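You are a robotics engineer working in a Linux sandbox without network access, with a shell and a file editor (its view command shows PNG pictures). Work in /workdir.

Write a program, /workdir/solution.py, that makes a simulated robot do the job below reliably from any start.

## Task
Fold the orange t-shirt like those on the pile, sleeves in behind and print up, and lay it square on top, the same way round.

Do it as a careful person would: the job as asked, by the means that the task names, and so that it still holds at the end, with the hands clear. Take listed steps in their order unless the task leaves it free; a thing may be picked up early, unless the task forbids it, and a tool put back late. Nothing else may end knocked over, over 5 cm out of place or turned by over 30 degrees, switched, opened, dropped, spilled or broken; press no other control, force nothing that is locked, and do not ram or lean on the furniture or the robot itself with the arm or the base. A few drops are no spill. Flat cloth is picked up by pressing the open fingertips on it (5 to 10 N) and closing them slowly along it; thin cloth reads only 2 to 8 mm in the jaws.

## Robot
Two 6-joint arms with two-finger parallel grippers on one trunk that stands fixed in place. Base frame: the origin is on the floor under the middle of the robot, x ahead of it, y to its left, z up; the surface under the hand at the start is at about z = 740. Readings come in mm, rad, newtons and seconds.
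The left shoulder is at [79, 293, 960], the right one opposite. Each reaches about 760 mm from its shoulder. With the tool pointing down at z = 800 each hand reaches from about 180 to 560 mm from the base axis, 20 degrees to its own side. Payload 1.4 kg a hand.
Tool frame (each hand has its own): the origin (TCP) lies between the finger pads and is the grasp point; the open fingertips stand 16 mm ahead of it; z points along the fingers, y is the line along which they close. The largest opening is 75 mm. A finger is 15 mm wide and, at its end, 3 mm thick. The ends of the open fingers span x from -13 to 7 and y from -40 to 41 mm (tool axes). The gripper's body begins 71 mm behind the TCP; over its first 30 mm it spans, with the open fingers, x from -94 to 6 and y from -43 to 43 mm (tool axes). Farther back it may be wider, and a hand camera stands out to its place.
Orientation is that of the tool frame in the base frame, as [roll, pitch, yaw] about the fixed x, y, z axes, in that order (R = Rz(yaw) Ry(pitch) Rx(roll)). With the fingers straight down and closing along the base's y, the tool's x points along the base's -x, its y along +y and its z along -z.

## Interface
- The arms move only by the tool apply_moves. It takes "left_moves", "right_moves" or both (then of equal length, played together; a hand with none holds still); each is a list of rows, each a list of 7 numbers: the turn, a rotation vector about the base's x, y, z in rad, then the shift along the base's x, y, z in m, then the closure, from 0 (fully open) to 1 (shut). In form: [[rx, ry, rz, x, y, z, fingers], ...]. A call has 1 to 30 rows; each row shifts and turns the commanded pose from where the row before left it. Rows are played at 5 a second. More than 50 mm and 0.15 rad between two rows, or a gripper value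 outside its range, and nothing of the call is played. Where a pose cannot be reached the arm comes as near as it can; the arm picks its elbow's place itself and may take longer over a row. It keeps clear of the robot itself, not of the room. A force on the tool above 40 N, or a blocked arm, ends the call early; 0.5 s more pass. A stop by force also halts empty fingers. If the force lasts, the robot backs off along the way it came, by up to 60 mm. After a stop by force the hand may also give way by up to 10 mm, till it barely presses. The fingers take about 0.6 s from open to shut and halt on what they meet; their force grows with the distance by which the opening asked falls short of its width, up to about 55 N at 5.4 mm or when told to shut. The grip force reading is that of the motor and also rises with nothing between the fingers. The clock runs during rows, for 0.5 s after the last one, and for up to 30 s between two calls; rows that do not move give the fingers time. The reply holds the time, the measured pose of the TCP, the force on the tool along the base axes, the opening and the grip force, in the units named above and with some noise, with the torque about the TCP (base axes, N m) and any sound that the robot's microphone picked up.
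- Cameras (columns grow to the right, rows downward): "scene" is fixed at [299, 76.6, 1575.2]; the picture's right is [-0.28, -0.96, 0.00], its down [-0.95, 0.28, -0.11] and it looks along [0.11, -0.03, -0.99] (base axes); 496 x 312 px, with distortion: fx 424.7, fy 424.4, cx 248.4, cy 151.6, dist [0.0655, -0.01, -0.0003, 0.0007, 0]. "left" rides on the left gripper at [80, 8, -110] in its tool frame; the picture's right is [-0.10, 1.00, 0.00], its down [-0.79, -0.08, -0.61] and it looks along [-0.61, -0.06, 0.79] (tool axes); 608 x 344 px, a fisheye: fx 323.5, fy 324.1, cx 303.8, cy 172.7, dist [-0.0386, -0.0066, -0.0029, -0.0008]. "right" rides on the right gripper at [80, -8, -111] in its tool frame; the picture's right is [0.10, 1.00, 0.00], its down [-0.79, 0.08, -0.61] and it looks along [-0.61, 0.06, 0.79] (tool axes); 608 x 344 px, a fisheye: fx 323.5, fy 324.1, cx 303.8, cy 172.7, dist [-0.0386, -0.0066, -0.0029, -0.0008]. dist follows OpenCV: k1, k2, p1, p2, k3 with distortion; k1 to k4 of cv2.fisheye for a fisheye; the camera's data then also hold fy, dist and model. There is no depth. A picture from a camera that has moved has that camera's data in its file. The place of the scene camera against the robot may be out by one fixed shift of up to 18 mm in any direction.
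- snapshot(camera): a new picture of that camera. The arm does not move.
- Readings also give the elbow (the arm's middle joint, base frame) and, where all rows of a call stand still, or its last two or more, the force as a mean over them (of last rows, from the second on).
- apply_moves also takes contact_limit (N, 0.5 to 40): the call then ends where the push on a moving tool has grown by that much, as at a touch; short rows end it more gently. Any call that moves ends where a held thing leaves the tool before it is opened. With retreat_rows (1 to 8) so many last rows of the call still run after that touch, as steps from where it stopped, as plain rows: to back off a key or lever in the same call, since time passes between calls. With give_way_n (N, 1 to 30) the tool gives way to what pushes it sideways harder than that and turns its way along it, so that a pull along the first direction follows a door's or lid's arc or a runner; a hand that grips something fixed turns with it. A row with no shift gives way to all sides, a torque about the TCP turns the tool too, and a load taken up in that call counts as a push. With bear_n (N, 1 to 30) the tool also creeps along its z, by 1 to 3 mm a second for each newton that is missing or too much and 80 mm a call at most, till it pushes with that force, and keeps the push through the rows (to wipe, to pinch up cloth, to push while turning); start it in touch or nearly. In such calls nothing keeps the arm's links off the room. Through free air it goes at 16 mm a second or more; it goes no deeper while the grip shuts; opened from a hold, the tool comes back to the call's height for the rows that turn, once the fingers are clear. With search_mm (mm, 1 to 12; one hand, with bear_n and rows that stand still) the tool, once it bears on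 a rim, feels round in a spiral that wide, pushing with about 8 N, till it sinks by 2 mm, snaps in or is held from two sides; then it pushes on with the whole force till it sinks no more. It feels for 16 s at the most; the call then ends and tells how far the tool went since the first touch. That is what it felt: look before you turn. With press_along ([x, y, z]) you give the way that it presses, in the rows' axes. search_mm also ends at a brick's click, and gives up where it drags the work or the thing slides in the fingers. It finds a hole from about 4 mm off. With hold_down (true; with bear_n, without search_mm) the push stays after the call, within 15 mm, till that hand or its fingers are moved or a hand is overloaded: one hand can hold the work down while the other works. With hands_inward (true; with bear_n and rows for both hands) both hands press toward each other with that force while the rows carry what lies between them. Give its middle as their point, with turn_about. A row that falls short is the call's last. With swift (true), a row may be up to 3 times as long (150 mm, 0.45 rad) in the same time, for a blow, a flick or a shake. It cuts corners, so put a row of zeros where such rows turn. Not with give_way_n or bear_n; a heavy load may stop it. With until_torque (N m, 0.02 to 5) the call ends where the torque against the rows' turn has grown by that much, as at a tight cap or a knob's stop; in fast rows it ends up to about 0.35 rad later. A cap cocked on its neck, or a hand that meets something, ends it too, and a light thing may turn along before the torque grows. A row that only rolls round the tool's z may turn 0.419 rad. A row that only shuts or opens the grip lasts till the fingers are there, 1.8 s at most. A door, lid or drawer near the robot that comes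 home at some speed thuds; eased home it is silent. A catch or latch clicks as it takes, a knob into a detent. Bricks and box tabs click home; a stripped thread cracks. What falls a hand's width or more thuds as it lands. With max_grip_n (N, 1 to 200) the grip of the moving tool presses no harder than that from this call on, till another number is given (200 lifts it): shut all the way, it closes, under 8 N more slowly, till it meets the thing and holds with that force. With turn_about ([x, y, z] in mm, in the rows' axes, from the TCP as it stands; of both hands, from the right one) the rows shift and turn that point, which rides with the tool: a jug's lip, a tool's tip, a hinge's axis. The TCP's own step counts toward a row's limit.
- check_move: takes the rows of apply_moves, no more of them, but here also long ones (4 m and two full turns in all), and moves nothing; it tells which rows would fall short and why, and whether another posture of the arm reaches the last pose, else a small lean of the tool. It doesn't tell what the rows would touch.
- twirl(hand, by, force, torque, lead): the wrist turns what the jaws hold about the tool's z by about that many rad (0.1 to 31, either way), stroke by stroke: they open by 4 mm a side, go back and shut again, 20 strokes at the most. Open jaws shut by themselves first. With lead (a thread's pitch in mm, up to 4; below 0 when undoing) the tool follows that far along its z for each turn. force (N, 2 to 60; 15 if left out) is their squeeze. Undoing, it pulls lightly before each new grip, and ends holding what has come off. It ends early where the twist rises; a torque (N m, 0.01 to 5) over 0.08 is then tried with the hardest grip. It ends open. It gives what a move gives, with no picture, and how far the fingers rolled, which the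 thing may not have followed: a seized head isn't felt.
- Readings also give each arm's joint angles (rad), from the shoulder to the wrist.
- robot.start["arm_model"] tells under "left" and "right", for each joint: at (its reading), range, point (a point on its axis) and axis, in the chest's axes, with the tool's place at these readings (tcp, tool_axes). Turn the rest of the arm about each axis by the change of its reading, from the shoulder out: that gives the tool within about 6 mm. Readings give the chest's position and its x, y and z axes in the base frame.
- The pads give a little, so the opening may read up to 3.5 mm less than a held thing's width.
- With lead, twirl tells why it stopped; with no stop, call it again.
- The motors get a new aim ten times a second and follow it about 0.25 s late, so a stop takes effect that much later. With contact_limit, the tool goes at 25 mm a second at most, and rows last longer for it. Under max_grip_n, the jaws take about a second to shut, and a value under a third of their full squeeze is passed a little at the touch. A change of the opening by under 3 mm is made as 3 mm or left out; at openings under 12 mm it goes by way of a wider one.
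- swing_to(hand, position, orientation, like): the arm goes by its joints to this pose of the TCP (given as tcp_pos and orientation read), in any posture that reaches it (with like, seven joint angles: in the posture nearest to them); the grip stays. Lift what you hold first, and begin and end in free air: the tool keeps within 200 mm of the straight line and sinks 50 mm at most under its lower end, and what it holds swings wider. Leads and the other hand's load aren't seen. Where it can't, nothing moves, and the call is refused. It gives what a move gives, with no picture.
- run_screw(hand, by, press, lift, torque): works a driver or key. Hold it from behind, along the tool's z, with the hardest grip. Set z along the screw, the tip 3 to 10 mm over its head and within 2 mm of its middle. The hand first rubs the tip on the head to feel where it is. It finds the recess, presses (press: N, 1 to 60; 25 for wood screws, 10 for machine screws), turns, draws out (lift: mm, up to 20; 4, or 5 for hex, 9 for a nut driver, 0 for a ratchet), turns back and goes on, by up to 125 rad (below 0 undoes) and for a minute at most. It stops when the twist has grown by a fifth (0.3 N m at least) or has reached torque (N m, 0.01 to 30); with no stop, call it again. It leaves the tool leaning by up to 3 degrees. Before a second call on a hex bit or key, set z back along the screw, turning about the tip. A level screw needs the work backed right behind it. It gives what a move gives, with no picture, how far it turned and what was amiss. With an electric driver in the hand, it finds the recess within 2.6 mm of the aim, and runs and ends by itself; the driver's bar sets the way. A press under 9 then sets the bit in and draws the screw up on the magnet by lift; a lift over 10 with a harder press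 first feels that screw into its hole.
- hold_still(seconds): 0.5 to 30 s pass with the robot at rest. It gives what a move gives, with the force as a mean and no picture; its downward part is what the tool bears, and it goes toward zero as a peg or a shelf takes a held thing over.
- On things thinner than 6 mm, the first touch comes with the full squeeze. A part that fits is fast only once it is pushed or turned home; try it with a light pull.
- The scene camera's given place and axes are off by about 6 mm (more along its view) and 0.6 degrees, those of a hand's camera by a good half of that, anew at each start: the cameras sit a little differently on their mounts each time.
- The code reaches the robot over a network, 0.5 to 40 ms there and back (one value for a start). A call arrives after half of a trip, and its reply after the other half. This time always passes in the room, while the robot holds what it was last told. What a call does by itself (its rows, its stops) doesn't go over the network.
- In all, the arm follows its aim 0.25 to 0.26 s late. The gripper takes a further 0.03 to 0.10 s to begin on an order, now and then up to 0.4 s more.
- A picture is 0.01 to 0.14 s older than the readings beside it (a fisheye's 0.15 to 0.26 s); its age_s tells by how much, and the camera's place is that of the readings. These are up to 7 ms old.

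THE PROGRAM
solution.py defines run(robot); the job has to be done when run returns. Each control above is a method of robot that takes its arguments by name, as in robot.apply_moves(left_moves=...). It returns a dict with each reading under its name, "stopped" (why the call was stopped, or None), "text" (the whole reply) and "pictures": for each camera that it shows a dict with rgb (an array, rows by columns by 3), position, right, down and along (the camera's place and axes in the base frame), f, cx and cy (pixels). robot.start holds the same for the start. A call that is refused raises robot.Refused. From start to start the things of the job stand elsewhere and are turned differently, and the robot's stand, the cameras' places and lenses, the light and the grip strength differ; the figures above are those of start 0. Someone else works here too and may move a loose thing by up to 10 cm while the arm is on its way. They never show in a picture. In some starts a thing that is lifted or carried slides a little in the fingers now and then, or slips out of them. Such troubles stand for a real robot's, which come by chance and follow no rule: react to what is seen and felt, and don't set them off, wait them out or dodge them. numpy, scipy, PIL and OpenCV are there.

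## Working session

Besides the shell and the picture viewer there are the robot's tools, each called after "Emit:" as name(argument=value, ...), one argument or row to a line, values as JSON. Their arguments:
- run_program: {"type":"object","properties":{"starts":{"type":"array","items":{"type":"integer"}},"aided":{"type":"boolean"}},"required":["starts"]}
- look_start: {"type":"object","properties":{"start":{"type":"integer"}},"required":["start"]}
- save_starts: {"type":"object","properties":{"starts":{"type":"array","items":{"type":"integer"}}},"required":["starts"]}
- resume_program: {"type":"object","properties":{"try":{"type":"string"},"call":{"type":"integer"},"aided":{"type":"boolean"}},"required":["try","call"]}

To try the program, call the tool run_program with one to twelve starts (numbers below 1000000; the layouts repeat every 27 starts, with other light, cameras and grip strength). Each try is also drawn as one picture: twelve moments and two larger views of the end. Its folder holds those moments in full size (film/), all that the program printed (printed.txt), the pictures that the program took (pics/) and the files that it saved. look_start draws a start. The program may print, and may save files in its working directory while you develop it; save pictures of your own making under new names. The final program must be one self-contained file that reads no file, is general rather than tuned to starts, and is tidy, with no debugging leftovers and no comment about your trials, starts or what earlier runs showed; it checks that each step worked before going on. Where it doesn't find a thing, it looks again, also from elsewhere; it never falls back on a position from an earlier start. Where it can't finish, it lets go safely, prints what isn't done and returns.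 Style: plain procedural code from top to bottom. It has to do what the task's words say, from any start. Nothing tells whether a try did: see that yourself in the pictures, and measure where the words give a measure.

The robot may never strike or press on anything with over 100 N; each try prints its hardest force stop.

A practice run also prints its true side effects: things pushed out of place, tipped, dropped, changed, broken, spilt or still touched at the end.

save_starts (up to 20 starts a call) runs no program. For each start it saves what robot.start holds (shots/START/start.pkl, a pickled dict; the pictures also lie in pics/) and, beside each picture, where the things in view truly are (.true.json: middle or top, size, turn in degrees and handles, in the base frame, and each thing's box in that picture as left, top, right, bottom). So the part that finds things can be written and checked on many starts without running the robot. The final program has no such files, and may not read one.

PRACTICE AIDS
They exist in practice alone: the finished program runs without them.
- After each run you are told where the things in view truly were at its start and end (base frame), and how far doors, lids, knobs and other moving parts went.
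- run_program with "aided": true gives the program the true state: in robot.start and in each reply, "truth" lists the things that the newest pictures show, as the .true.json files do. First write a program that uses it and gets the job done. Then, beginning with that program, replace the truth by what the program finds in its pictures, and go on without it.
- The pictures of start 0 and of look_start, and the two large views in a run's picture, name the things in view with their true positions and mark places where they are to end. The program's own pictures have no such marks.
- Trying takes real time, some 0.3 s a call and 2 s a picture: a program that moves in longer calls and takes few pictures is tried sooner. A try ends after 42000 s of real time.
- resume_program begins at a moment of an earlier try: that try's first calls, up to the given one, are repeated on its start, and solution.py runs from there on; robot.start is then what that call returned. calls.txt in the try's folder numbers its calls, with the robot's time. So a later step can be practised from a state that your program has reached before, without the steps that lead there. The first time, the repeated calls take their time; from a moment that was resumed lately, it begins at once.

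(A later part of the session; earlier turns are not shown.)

```bash
cd /workdir; for s in 14 16 24; do echo "== $s"; awk '/^PILE error/{c++} c==1' runs/052_start$s/log.txt | cut -c1-170 | head -32; done
```

```text
== 14
PILE error 4 -281 1.7
 c131 shove t=172/2927 |r [ 570 -513  873] e=[-6 -4  3] re=1 tilt=24 op=75.0
 c132 shove t=173/2930 |r [ 582 -508  782] e=[5 1 2] re=1 tilt=19 op=75.0
 c133 shove t=174/2932 |r [ 580 -509  759] e=[3 0 4] re=0 tilt=19 op=75.0
 c134 touch_down t=175/2936 |r [ 582 -509  750] e=[ 2  0 -9] re=0 tilt=19 op=75.0
 c135 touch_down t=177/2940 |r [ 582 -509  749] e=[0 0 0] re=0 tilt=19 op=75.0
 c136 shove t=178/2942 |r [ 582 -509  750] e=[ 0  0 -3] re=0 tilt=19 op=75.0
 c137 shove t=178/2944 |r [ 581 -510  750] e=[ 0 -1 -3] re=0 tilt=20 op=75.0
 c138 shove t=179/2946 |r [ 581 -510  750] e=[ 0  0 -3] re=0 tilt=20 op=75.0
 c139 shove t=180/2948 |r [ 582 -510  750] e=[ 0  0 -4] re=0 tilt=20 op=75.0
 c140 shove t=180/2950 |r [ 582 -509  750] e=[ 0  0 -3] re=0 tilt=20 op=75.0
 c141 shove t=181/2951 |r [ 582 -509  750] e=[ 0  1 -3] re=0 tilt=19 op=75.0
 c142 shove t=182/2954 |r [ 578 -507  751] e=[-4  2 -3] re=1 tilt=18 op=75.0
 c143 shove t=183/2957 |r [ 559 -482  749] e=[-1  0 -5] re=1 tilt=13 op=75.0
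 c144 shove t=185/2966 |r [ 520 -413  761] e=[ 4 -6 10] re=2 tilt=4 op=75.0
 c145 shove t=187/2975 |r [ 490 -360  758] e=[ 8 -9  4] re=2 tilt=4 op=75.0
 c146 shove t=189/2985 |r [ 457 -295  759] e=[7 0 5] re=1 tilt=5 op=75.0
 c147 shove t=191/2993 |r [ 415 -234  759] e=[-2  5  4] re=1 tilt=7 op=75.0
 c148 shove t=191/2996 |r [ 415 -234  758] e=[-2  4  4] re=1 tilt=7 op=75.0
 c151 shove t=192/3006 |r [ 416 -240  757] e=[-14  23   1] re=4 tilt=10 op=75.0
 c152 shove t=193/3010 |r [ 429 -278  846] e=[ -2 -14 -24] re=3 tilt=4 op=75.0
 c153 look_at t=195/3014 |r [254 -93 997] e=[ 2 -5  1] re=1 tilt=3 op=75.0
 c156 look_at t=199/3025 |r [ 260 -220  999] e=[2 2 5] re=1 tilt=4 op=75.0
pile [ 285.4 -217.    42.9] 0.367816091954023
 c159 look_at t=201/3032 |r [ 259 -236  994] e=[-1  0  1] re=0 tilt=3 op=75.0
pile [ 284.7 -216.3   40.3] 0.40476190476190477
 c162 look_at t=203/3039 |r [ 258 -235  994] e=[-1 -1  1] re=1 tilt=3 op=75.0
pile [ 284.8 -217.9   41.6] 0.3888888888888889
 c165 park t=207/3049 |r [ 278 -438  931] e=[-2  2  1] re=1 tilt=1 op=75.0
 c166 look_at t=208/3052 |r [ 270 -430  988] e=[ 1 -4 -6] re=1 tilt=3 op=75.0
 c169 park t=210/3059 |r [ 281 -438  938] e=[1 2 8] re=2 tilt=1 op=75.0
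 c170 look_at t=211/3062 |l [277 430 997] e=[-2  0 -3] re=1 tilt=1 op=74.6
== 16
PILE error 131 -449 32.5
 c152 shove t=208/3655 |r [ 473 -695  873] e=[1 7 3] re=1 tilt=27 op=74.5
 c153 shove t=209/3658 |r [ 472 -700  782] e=[0 2 2] re=0 tilt=21 op=74.5
 c154 shove t=210/3660 |r [ 473 -703  756] e=[ 2 -2  1] re=0 tilt=22 op=74.5
 c155 touch_down t=212/3664 |r [ 475 -706  752] e=[ 2 -2 -4] re=1 tilt=22 op=74.5
 c156 touch_down t=213/3668 |r [ 475 -706  752] e=[0 0 0] re=0 tilt=22 op=74.5
 c157 shove t=214/3670 |r [ 475 -706  753] e=[ 0  0 -3] re=0 tilt=22 op=74.5
 c158 shove t=215/3672 |r [ 475 -706  753] e=[ 0  0 -3] re=0 tilt=22 op=74.5
 c159 shove t=215/3674 |r [ 476 -706  753] e=[ 0  0 -3] re=0 tilt=22 op=74.5
 c160 shove t=216/3676 |r [ 476 -706  753] e=[ 0  0 -3] re=0 tilt=22 op=74.5
 c161 shove t=217/3678 |r [ 476 -706  753] e=[ 0  0 -3] re=0 tilt=22 op=74.5
 c162 shove t=218/3681 |r [ 475 -706  754] e=[ 0  0 -3] re=0 tilt=22 op=74.5
 c163 shove t=218/3683 |r [ 472 -702  754] e=[-3  3 -3] re=1 tilt=21 op=74.5
 c164 shove t=219/3686 |r [ 454 -677  753] e=[-5 -5 -5] re=0 tilt=15 op=74.5
 c165 shove t=222/3699 |r [ 421 -596  765] e=[ 4 -5 10] re=1 tilt=5 op=74.5
 c166 shove t=224/3711 |r [ 391 -515  763] e=[  7 -11   5] re=3 tilt=4 op=74.5
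 c167 shove t=226/3721 |r [ 357 -404  762] e=[-4 10 -5] re=3 tilt=9 op=74.5
 c168 shove t=228/3728 |r [ 343 -341  764] e=[-6  4 -1] re=1 tilt=7 op=74.5
 c169 shove t=230/3732 |r [ 345 -274  766] e=[1 3 1] re=0 tilt=6 op=74.5
 c170 shove t=232/3737 |r [ 343 -208  767] e=[ 0 -1  0] re=0 tilt=6 op=74.5
 c171 shove t=232/3738 |r [ 343 -206  767] e=[0 1 0] re=0 tilt=6 op=74.5
 c174 shove t=233/3745 |r [ 342 -230  761] e=[4 4 5] re=1 tilt=6 op=74.5
 c175 shove t=234/3749 |r [ 332 -236  860] e=[ -6  -1 -10] re=1 tilt=6 op=74.5
 c176 look_at t=237/3755 |r [ 255  -47 1003] e=[ 4 -5  5] re=1 tilt=4 op=74.5
 c179 park t=241/3768 |r [ 277 -435  932] e=[-3  5  2] re=1 tilt=0 op=74.5
 c180 look_at t=242/3770 |r [ 281 -433  995] e=[ 2 -3 -5] re=1 tilt=0 op=74.5
 c183 look_at t=244/3778 |r [ 260 -471 1000] e=[2 0 0] re=1 tilt=0 op=74.5
pile [ 268.7 -467.9    7.6] 0.6434782608695652
 c186 look_at t=246/3784 |r [ 251 -471 1003] e=[ 3 -1  3] re=1 tilt=0 op=74.5
pile [ 267.9 -465.4    8.5] 0.5923076923076923
 c189 look_at t=248/3792 |r [ 245 -468 1000] e=[-2  0  0] re=0 tilt=0 op=74.5
pile [ 268.7 -473.6   10.5] 0.44715447154471544
== 24
PILE error -117 -392 -44.4
 c156 shove t=200/2831 |r [ 474 -665  876] e=[1 3 6] re=1 tilt=19 op=75.0
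 c157 shove t=202/2834 |r [ 472 -666  780] e=[-1  2  0] re=1 tilt=14 op=75.0
 c158 shove t=202/2836 |r [ 474 -669  754] e=[ 1 -1 -1] re=0 tilt=13 op=75.0
 c159 touch_down t=204/2840 |r [ 477 -672  747] e=[ 3 -3 -7] re=1 tilt=14 op=75.0
 c160 touch_down t=205/2846 |r [ 477 -673  746] e=[ 0  0 -1] re=0 tilt=14 op=75.0
 c161 shove t=206/2848 |r [ 477 -672  747] e=[ 0  0 -3] re=0 tilt=14 op=75.0
 c162 shove t=207/2850 |r [ 477 -672  747] e=[ 0  0 -3] re=0 tilt=14 op=75.0
 c163 shove t=208/2853 |r [ 477 -672  747] e=[ 0  0 -3] re=0 tilt=14 op=75.0
 c164 shove t=208/2855 |r [ 477 -672  748] e=[ 0  0 -3] re=0 tilt=14 op=75.0
 c165 shove t=209/2857 |r [ 476 -672  748] e=[ 0  1 -3] re=0 tilt=14 op=75.0
 c166 shove t=210/2859 |r [ 475 -669  748] e=[-1  2 -3] re=0 tilt=14 op=75.0
 c167 shove t=210/2861 |r [ 474 -669  748] e=[-1  1 -3] re=0 tilt=13 op=75.0
 c168 shove t=212/2865 |r [ 480 -642  747] e=[-2 -4 -4] re=0 tilt=10 op=75.0
 c169 shove t=214/2877 |r [ 519 -557  751] e=[ 0 -5  1] re=1 tilt=8 op=75.0
 c170 shove t=216/2888 |r [ 536 -491  761] e=[ 5 -7 10] re=2 tilt=6 op=75.0
 c171 shove t=218/2899 |r [ 530 -414  758] e=[2 0 6] re=1 tilt=6 op=75.0
 c172 shove t=219/2910 |r [ 517 -345  757] e=[2 0 5] re=0 tilt=6 op=75.0
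 c173 shove t=221/2919 |r [ 496 -278  757] e=[2 1 5] re=0 tilt=6 op=75.0
 c174 shove t=223/2929 |r [ 469 -215  757] e=[1 2 5] re=1 tilt=6 op=75.0
 c175 shove t=223/2932 |r [ 469 -215  757] e=[1 1 5] re=1 tilt=6 op=75.0
 c178 shove t=224/2940 |r [ 470 -220  756] e=[-12  21   0] re=3 tilt=9 op=74.9
 c179 shove t=226/2944 |r [ 481 -249  836] e=[  0  -8 -34] re=2 tilt=5 op=75.0
 c180 look_at t=228/2951 |r [ 271 -147 1000] e=[ 0 -5  0] re=1 tilt=1 op=75.0
 c183 look_at t=230/2960 |r [ 294 -193 1002] e=[-2  1  2] re=1 tilt=0 op=75.0
pile [ 313.6 -184.5   28.2] 0.7647058823529411
 c186 look_at t=232/2966 |r [ 295 -196 1002] e=[ 0 -2  2] re=1 tilt=0 op=75.0
pile [ 313.4 -184.1   28.1] 0.7592592592592593
 c189 look_at t=234/2973 |r [ 295 -194 1001] e=[0 0 1] re=0 tilt=0 op=75.0
pile [ 312.6 -183.6   28.4] 0.7706422018348624
 c192 park t=238/2982 |r [ 278 -434  929] e=[-2  6 -1] re=0 tilt=0 op=75.0
```

```bash
cd /workdir; ls runs/052_start22/pics | head -30; ls runs/052_start23/pics | head -40; grep -n snapshot runs/052_start23/calls.txt | head -30; python3 - <<'E'
import cv2,glob,numpy as np
A=sorted(glob.glob('/workdir/runs/052_start22/pics/*.png'))[14:22]
B=sorted(glob.glob('/workdir/runs/052_start23/pics/*.png'))[14:22]
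print(A,B)
ims=[cv2.resize(cv2.imread(f),(456,258)) for f in A+B]
cv2.imwrite('/workdir/tmp/m.png',np.vstack([np.hstack(ims[k:k+4]) for k in range(0,16,4)]))
E
```

```text
000_left.json
000_left.png
000_right.json
000_right.png
000_scene.json
000_scene.png
001_left.json
001_left.png
002_right.json
002_right.png
004_scene.json
004_scene.png
007_left.json
007_left.png
008_right.json
008_right.png
012_left.json
012_left.png
013_right.json
013_right.png
017_left.json
017_left.png
018_right.json
018_right.png
021_left.json
021_left.png
022_right.json
022_right.png
027_right.json
027_right.png
000_left.json
000_left.png
000_right.json
000_right.png
000_scene.json
000_scene.png
001_left.json
001_left.png
002_right.json
002_right.png
004_scene.json
004_scene.png
007_left.json
007_left.png
008_right.json
008_right.png
012_left.json
012_left.png
013_right.json
013_right.png
017_left.json
017_left.png
018_right.json
018_right.png
021_left.json
021_left.png
022_right.json
022_right.png
027_right.json
027_right.png
032_left.json
032_left.png
037_right.json
037_right.png
042_left.json
042_left.png
047_right.json
047_right.png
052_left.json
052_left.png
1:1 0.1 s snapshot
2:2 0.2 s snapshot
4:4 3.0 s snapshot
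7:7 6.5 s snapshot
8:8 6.6 s snapshot
11:11 11.1 s snapshot
12:12 11.1 s snapshot
15:15 15.3 s snapshot
16:16 15.3 s snapshot
19:19 19.4 s snapshot
20:20 19.5 s snapshot
24:24 27.9 s snapshot
28:28 31.5 s snapshot
32:32 36.7 s snapshot
36:36 42.8 s snapshot
40:40 48.6 s snapshot
44:44 54.3 s snapshot
48:48 59.1 s snapshot
52:52 63.1 s snapshot
58:58 69.1 s snapshot
62:62 72.7 s snapshot
66:66 77.8 s snapshot
70:70 84.0 s snapshot
74:74 89.7 s snapshot
78:78 95.4 s snapshot
82:82 100.3 s snapshot
86:86 104.3 s snapshot
92:92 110.4 s snapshot
96:96 114.1 s snapshot
100:100 119.2 s snapshot
['/workdir/runs/052_start22/pics/027_right.png', '/workdir/runs/052_start22/pics/031_right.png', '/workdir/runs/052_start22/pics/034_right.png', '/workdir/runs/052_start22/pics/041_right.png', '/workdir/runs/052_start22/pics/045_right.png', '/workdir/runs/052_start22/pics/048_right.png', '/workdir/runs/052_start22/pics/053_right.png', '/workdir/runs/052_start22/pics/055_scene.png'] ['/workdir/runs/052_start23/pics/027_right.png', '/workdir/runs/052_start23/pics/032_left.png', '/workdir/runs/052_start23/pics/037_right.png', '/workdir/runs/052_start23/pics/042_left.png', '/workdir/runs/052_start23/pics/047_right.png', '/workdir/runs/052_start23/pics/052_left.png', '/workdir/runs/052_start23/pics/057_right.png', '/workdir/runs/052_start23/pics/061_left.png']
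```

View /workdir/tmp/m.png

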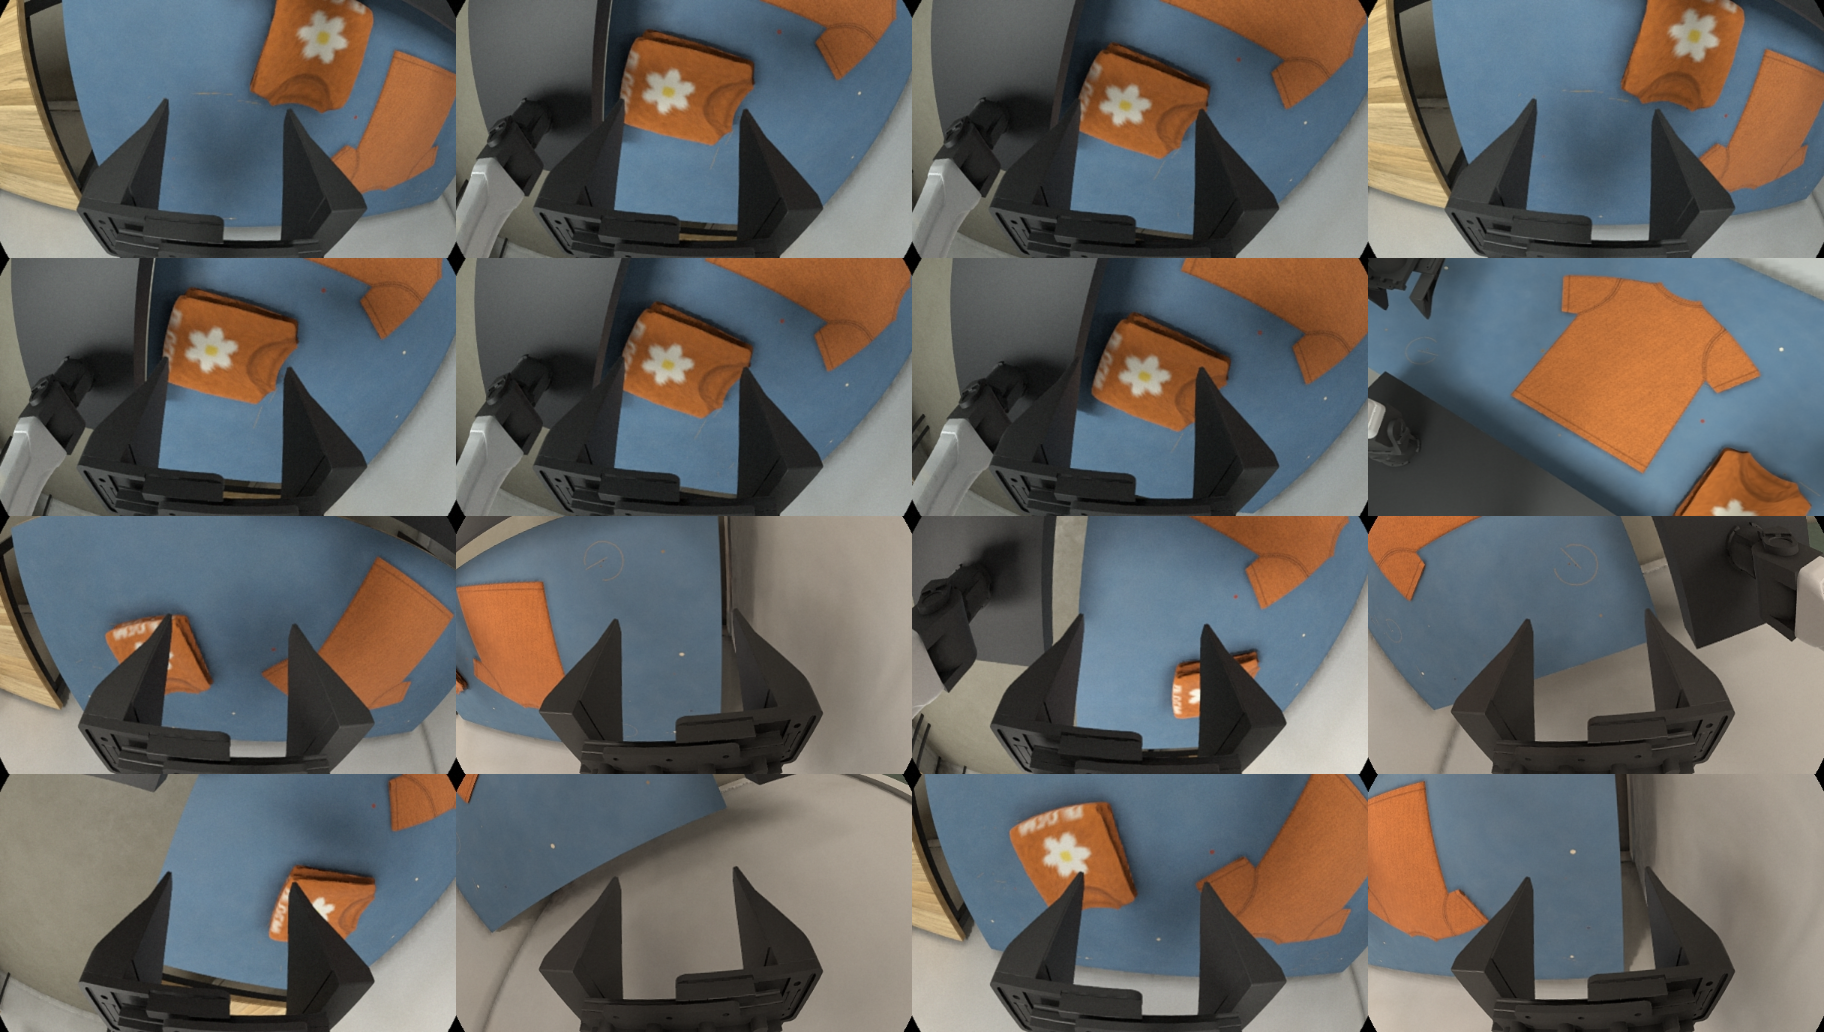

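```bash
cd /workdir; ls runs/052_start24; cat runs/052_start24/printed.txt; cat dev/t_end.py; cat dev/t_yaw2.py | head -40; ls shots | head -40; cat dev/piles.py
```

```text
calls.txt
film
film.png
final.png
half.pkl
halfway.pkl
halfway.png
hang.pkl
laid.png
log.txt
packet.png
pics
printed.txt
seq.png
sides.pkl
solution.py
step1.png
step2.png
strip.png
trial.pkl
trial.png
turned.pkl
turned.png
The shirt lies folded on the pile.
import glob,cv2,numpy as np,re,sys
run=sys.argv[1]; T=[]
for st in sys.argv[2:]:
    D=f'/workdir/runs/{run}_start{st}'
    P=sorted(glob.glob(D+'/pics/*_scene.png')); i=cv2.imread(P[-1]); i=cv2.resize(i,(445,280))
    j=cv2.imread(sorted(glob.glob(D+'/pics/*_right.png'))[-1])[:280,120:475]
    t=np.hstack([i,j])[:,:800]; t=cv2.resize(t,(600,210),interpolation=cv2.INTER_AREA); cv2.putText(t,st,(3,15),0,.6,(0,255,255),2); T.append(t)
T+=[T[0]*0]*(-len(T)%3)
cv2.imwrite('/workdir/tmp/m.png',np.vstack([np.hstack(T[k:k+3]) for k in range(0,len(T),3)]))
exec(open('offl.py').read()); import re,ast,os
s=open('main.py').read(); exec(s[s.index('def print_offset'):s.index('def lay_on_pile')])
for run in sys.argv[1:]:
  for D in sorted(glob.glob(f'/workdir/runs/{run}_start*')):
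    st=D.split('start')[-1]; X=open(D+'/log.txt').read()
    d=kept(run,st,'hang'); pile=state['pile']=d['pile']; post=X.split('KEEP hang')[-1].split('STEP putting')[0]
    c=int(re.findall(r' c(\d+) park',X.split('STEP laying')[1].split('KEEP turned')[0])[-1])+1
    ref=print_offset(load(run,st,c),0,None)
    L=post.split('\n'); out=[]
    for i,l in enumerate(L):
        if l.startswith('STROKE'):
            c=int(re.findall(r' c(\d+) park',L[i-1])[0])+1; out.append(print_offset(load(run,st,c),27,None)-ref)
    print(st,ref,*out)
0
1
10
11
12
13
2
3
4
5
6
7
8
9
import pickle,glob,numpy as np
np.set_printoptions(precision=0,suppress=True)
for f in sorted(glob.glob('../runs/018_start*/flipped.pkl')):
    d=pickle.load(open(f,'rb')); p=d['pile']; 
    h=lambda a:np.array([np.cos(np.radians(a)),np.sin(np.radians(a))])
    c=lambda u,v:p[:2]+u*h(p[2])+v*h(p[2]+90)
    print(f[8:20],'call',d['n'],'pile',p,'innerfold',c(0,95),round(np.linalg.norm(c(0,95)-[60,300])),'innercollar',c(229,95),round(np.linalg.norm(c(229,95)-[60,300])),'outerfold',c(0,-95),'| packet',d['frame'],round(d['length']),round(d['width']))
```

```bash
cd /workdir; grep -h -E "^(STROKE|fetch|PRINT)" runs/052_start{15,17,18,21,25}/log.txt; cat dev/dry.py; cat dev/fake.py
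```

```text
fetch 0.3327574942337037 [ 342.4 -406.1   16.2] [  82.5  371.6 -114.9  -11. ]
PRINT [ 2.8 -0.7]
STROKE 0 19 [-0.1 -3.5] [ 2.8 -0.7]
fetch -5 [ 381.4 -431.8    3. ] [  4.4 375.4 -91.5  -1. ]
PRINT [ 6.8 -0.3]
STROKE 0 19 [ 2.4 -1. ] [ 6.8 -0.3]
fetch -5 [ 358.9 -513.2   26.2] [  70.7  373.8 -102.7   -7. ]
PRINT [ 8.9 -0.8]
STROKE 0 19 [10.   2.4] [ 8.9 -0.8]
fetch -5 [ 390.9 -456.9   25. ] [  60.1  372.2 -106.2   -9. ]
PRINT [ 4.5 -0.9]
STROKE 0 19 [-3.1  5.4] [ 4.5 -0.9]
STROKE 1 16.5 [7.  5.1] [ 4.5 -0.9]
STROKE 2 16.5 [16.1  5.5] [ 4.5 -0.9]
fetch 2.364002006289809 [ 344.7 -600.8   13. ] [  36.3  379.3 -110.1   -7. ]
PRINT [ 3.3 -1. ]
STROKE 0 19 [-9.5  0.1] [ 3.3 -1. ]
STROKE 1 16.5 [-6.6  0.5] [ 3.3 -1. ]
STROKE 2 14.0 [1.2 0.5] [ 3.3 -1. ]
from fake import *
open('log.txt','w')
for st in map(int,sys.argv[1:]):
    R=Fake(st); R.Refused=KeyError; d=pickle.load(open(f'/workdir/runs/009_start{st}/survey.pkl','rb')); frame=d['frame']; S.log('=====',st); S.state.clear()
    pile=pickle.load(open(f'/workdir/runs/011_start{st}/half.pkl','rb'))['pile']
    S.layout=lambda r:st; S.match_outline=lambda v,o,g,*a,**k:frame if k.get('spin') else g
    S.fit_outline=lambda v,o,f,*a,**k:(f,1.); S.find_pile=lambda:S.state.setdefault('pile',pile)
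    S.find_print=lambda v,near,*a,**k:S.state['pile']; S.final=lambda *a:0; S.shot=lambda *a:0; S.plan_picture=lambda *a,**k:0
    S.run(R)
# dry run with a kinematic stand-in robot: catches code errors, prints poses
import sys,pickle,importlib.util,os,numpy as np
os.makedirs('/workdir/tmp/dry',exist_ok=True); os.chdir('/workdir/tmp/dry')
sp=importlib.util.spec_from_file_location('S','/workdir/solution.py'); S=importlib.util.module_from_spec(sp); sp.loader.exec_module(S)
from scipy.spatial.transform import Rotation as Rot
class Fake:
    def __init__(s,st):
        s.start=pickle.load(open(f'/workdir/shots/{st}/start.pkl','rb')); s.r={k:v for k,v in s.start.items() if k!='pictures'}; s.r['text']=''; s.r['stopped']=None; s.rows=0
    def apply_moves(s,**kw):
        for h in ('left','right'):
            for row in kw.get(h+'_moves',[]):
                assert np.linalg.norm(row[:3])<=.15 and np.linalg.norm(row[3:6])<=.05,row
                s.r[h+'_tcp_pos']=np.array(s.r[h+'_tcp_pos'])+1000*np.array(row[3:6])
                s.r[h+'_orientation']=(Rot.from_rotvec(row[:3])*Rot.from_euler('xyz',s.r[h+'_orientation'])).as_euler('xyz')
                s.r[h+'_opening']=max(3,round(75*(1-row[6])))
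                tip,ax=S.read_pose(h) if S.state['reading'] is s.r else (None,None)
                if tip is not None:
                    P,A=S.joints(h,tip,ax); q6=np.degrees(np.arccos(np.clip(-ax[:,0]@A[4],-1,1))); span=np.linalg.norm(P[3]-P[1])
                    if q6>116 or span>503 or tip[0]<200: S.log('   ?? limit',h,tip.round(),'q6',round(q6),'span',round(span))
            if 'bear_n' in kw and h+'_moves' in kw: s.r[h+'_tcp_pos'][2]+=745-S.read_pose(h)[0][2]
        s.r['clock']+=.2*max(len(v) for k,v in kw.items() if k.endswith('moves'))+.5
        return s.r
    def hold_still(s,**kw): return s.r
    def snapshot(s,camera):
        p=dict(s.start['pictures'][camera]); p['rgb']=np.zeros_like(p['rgb']); return {'pictures':{camera:p}}
```

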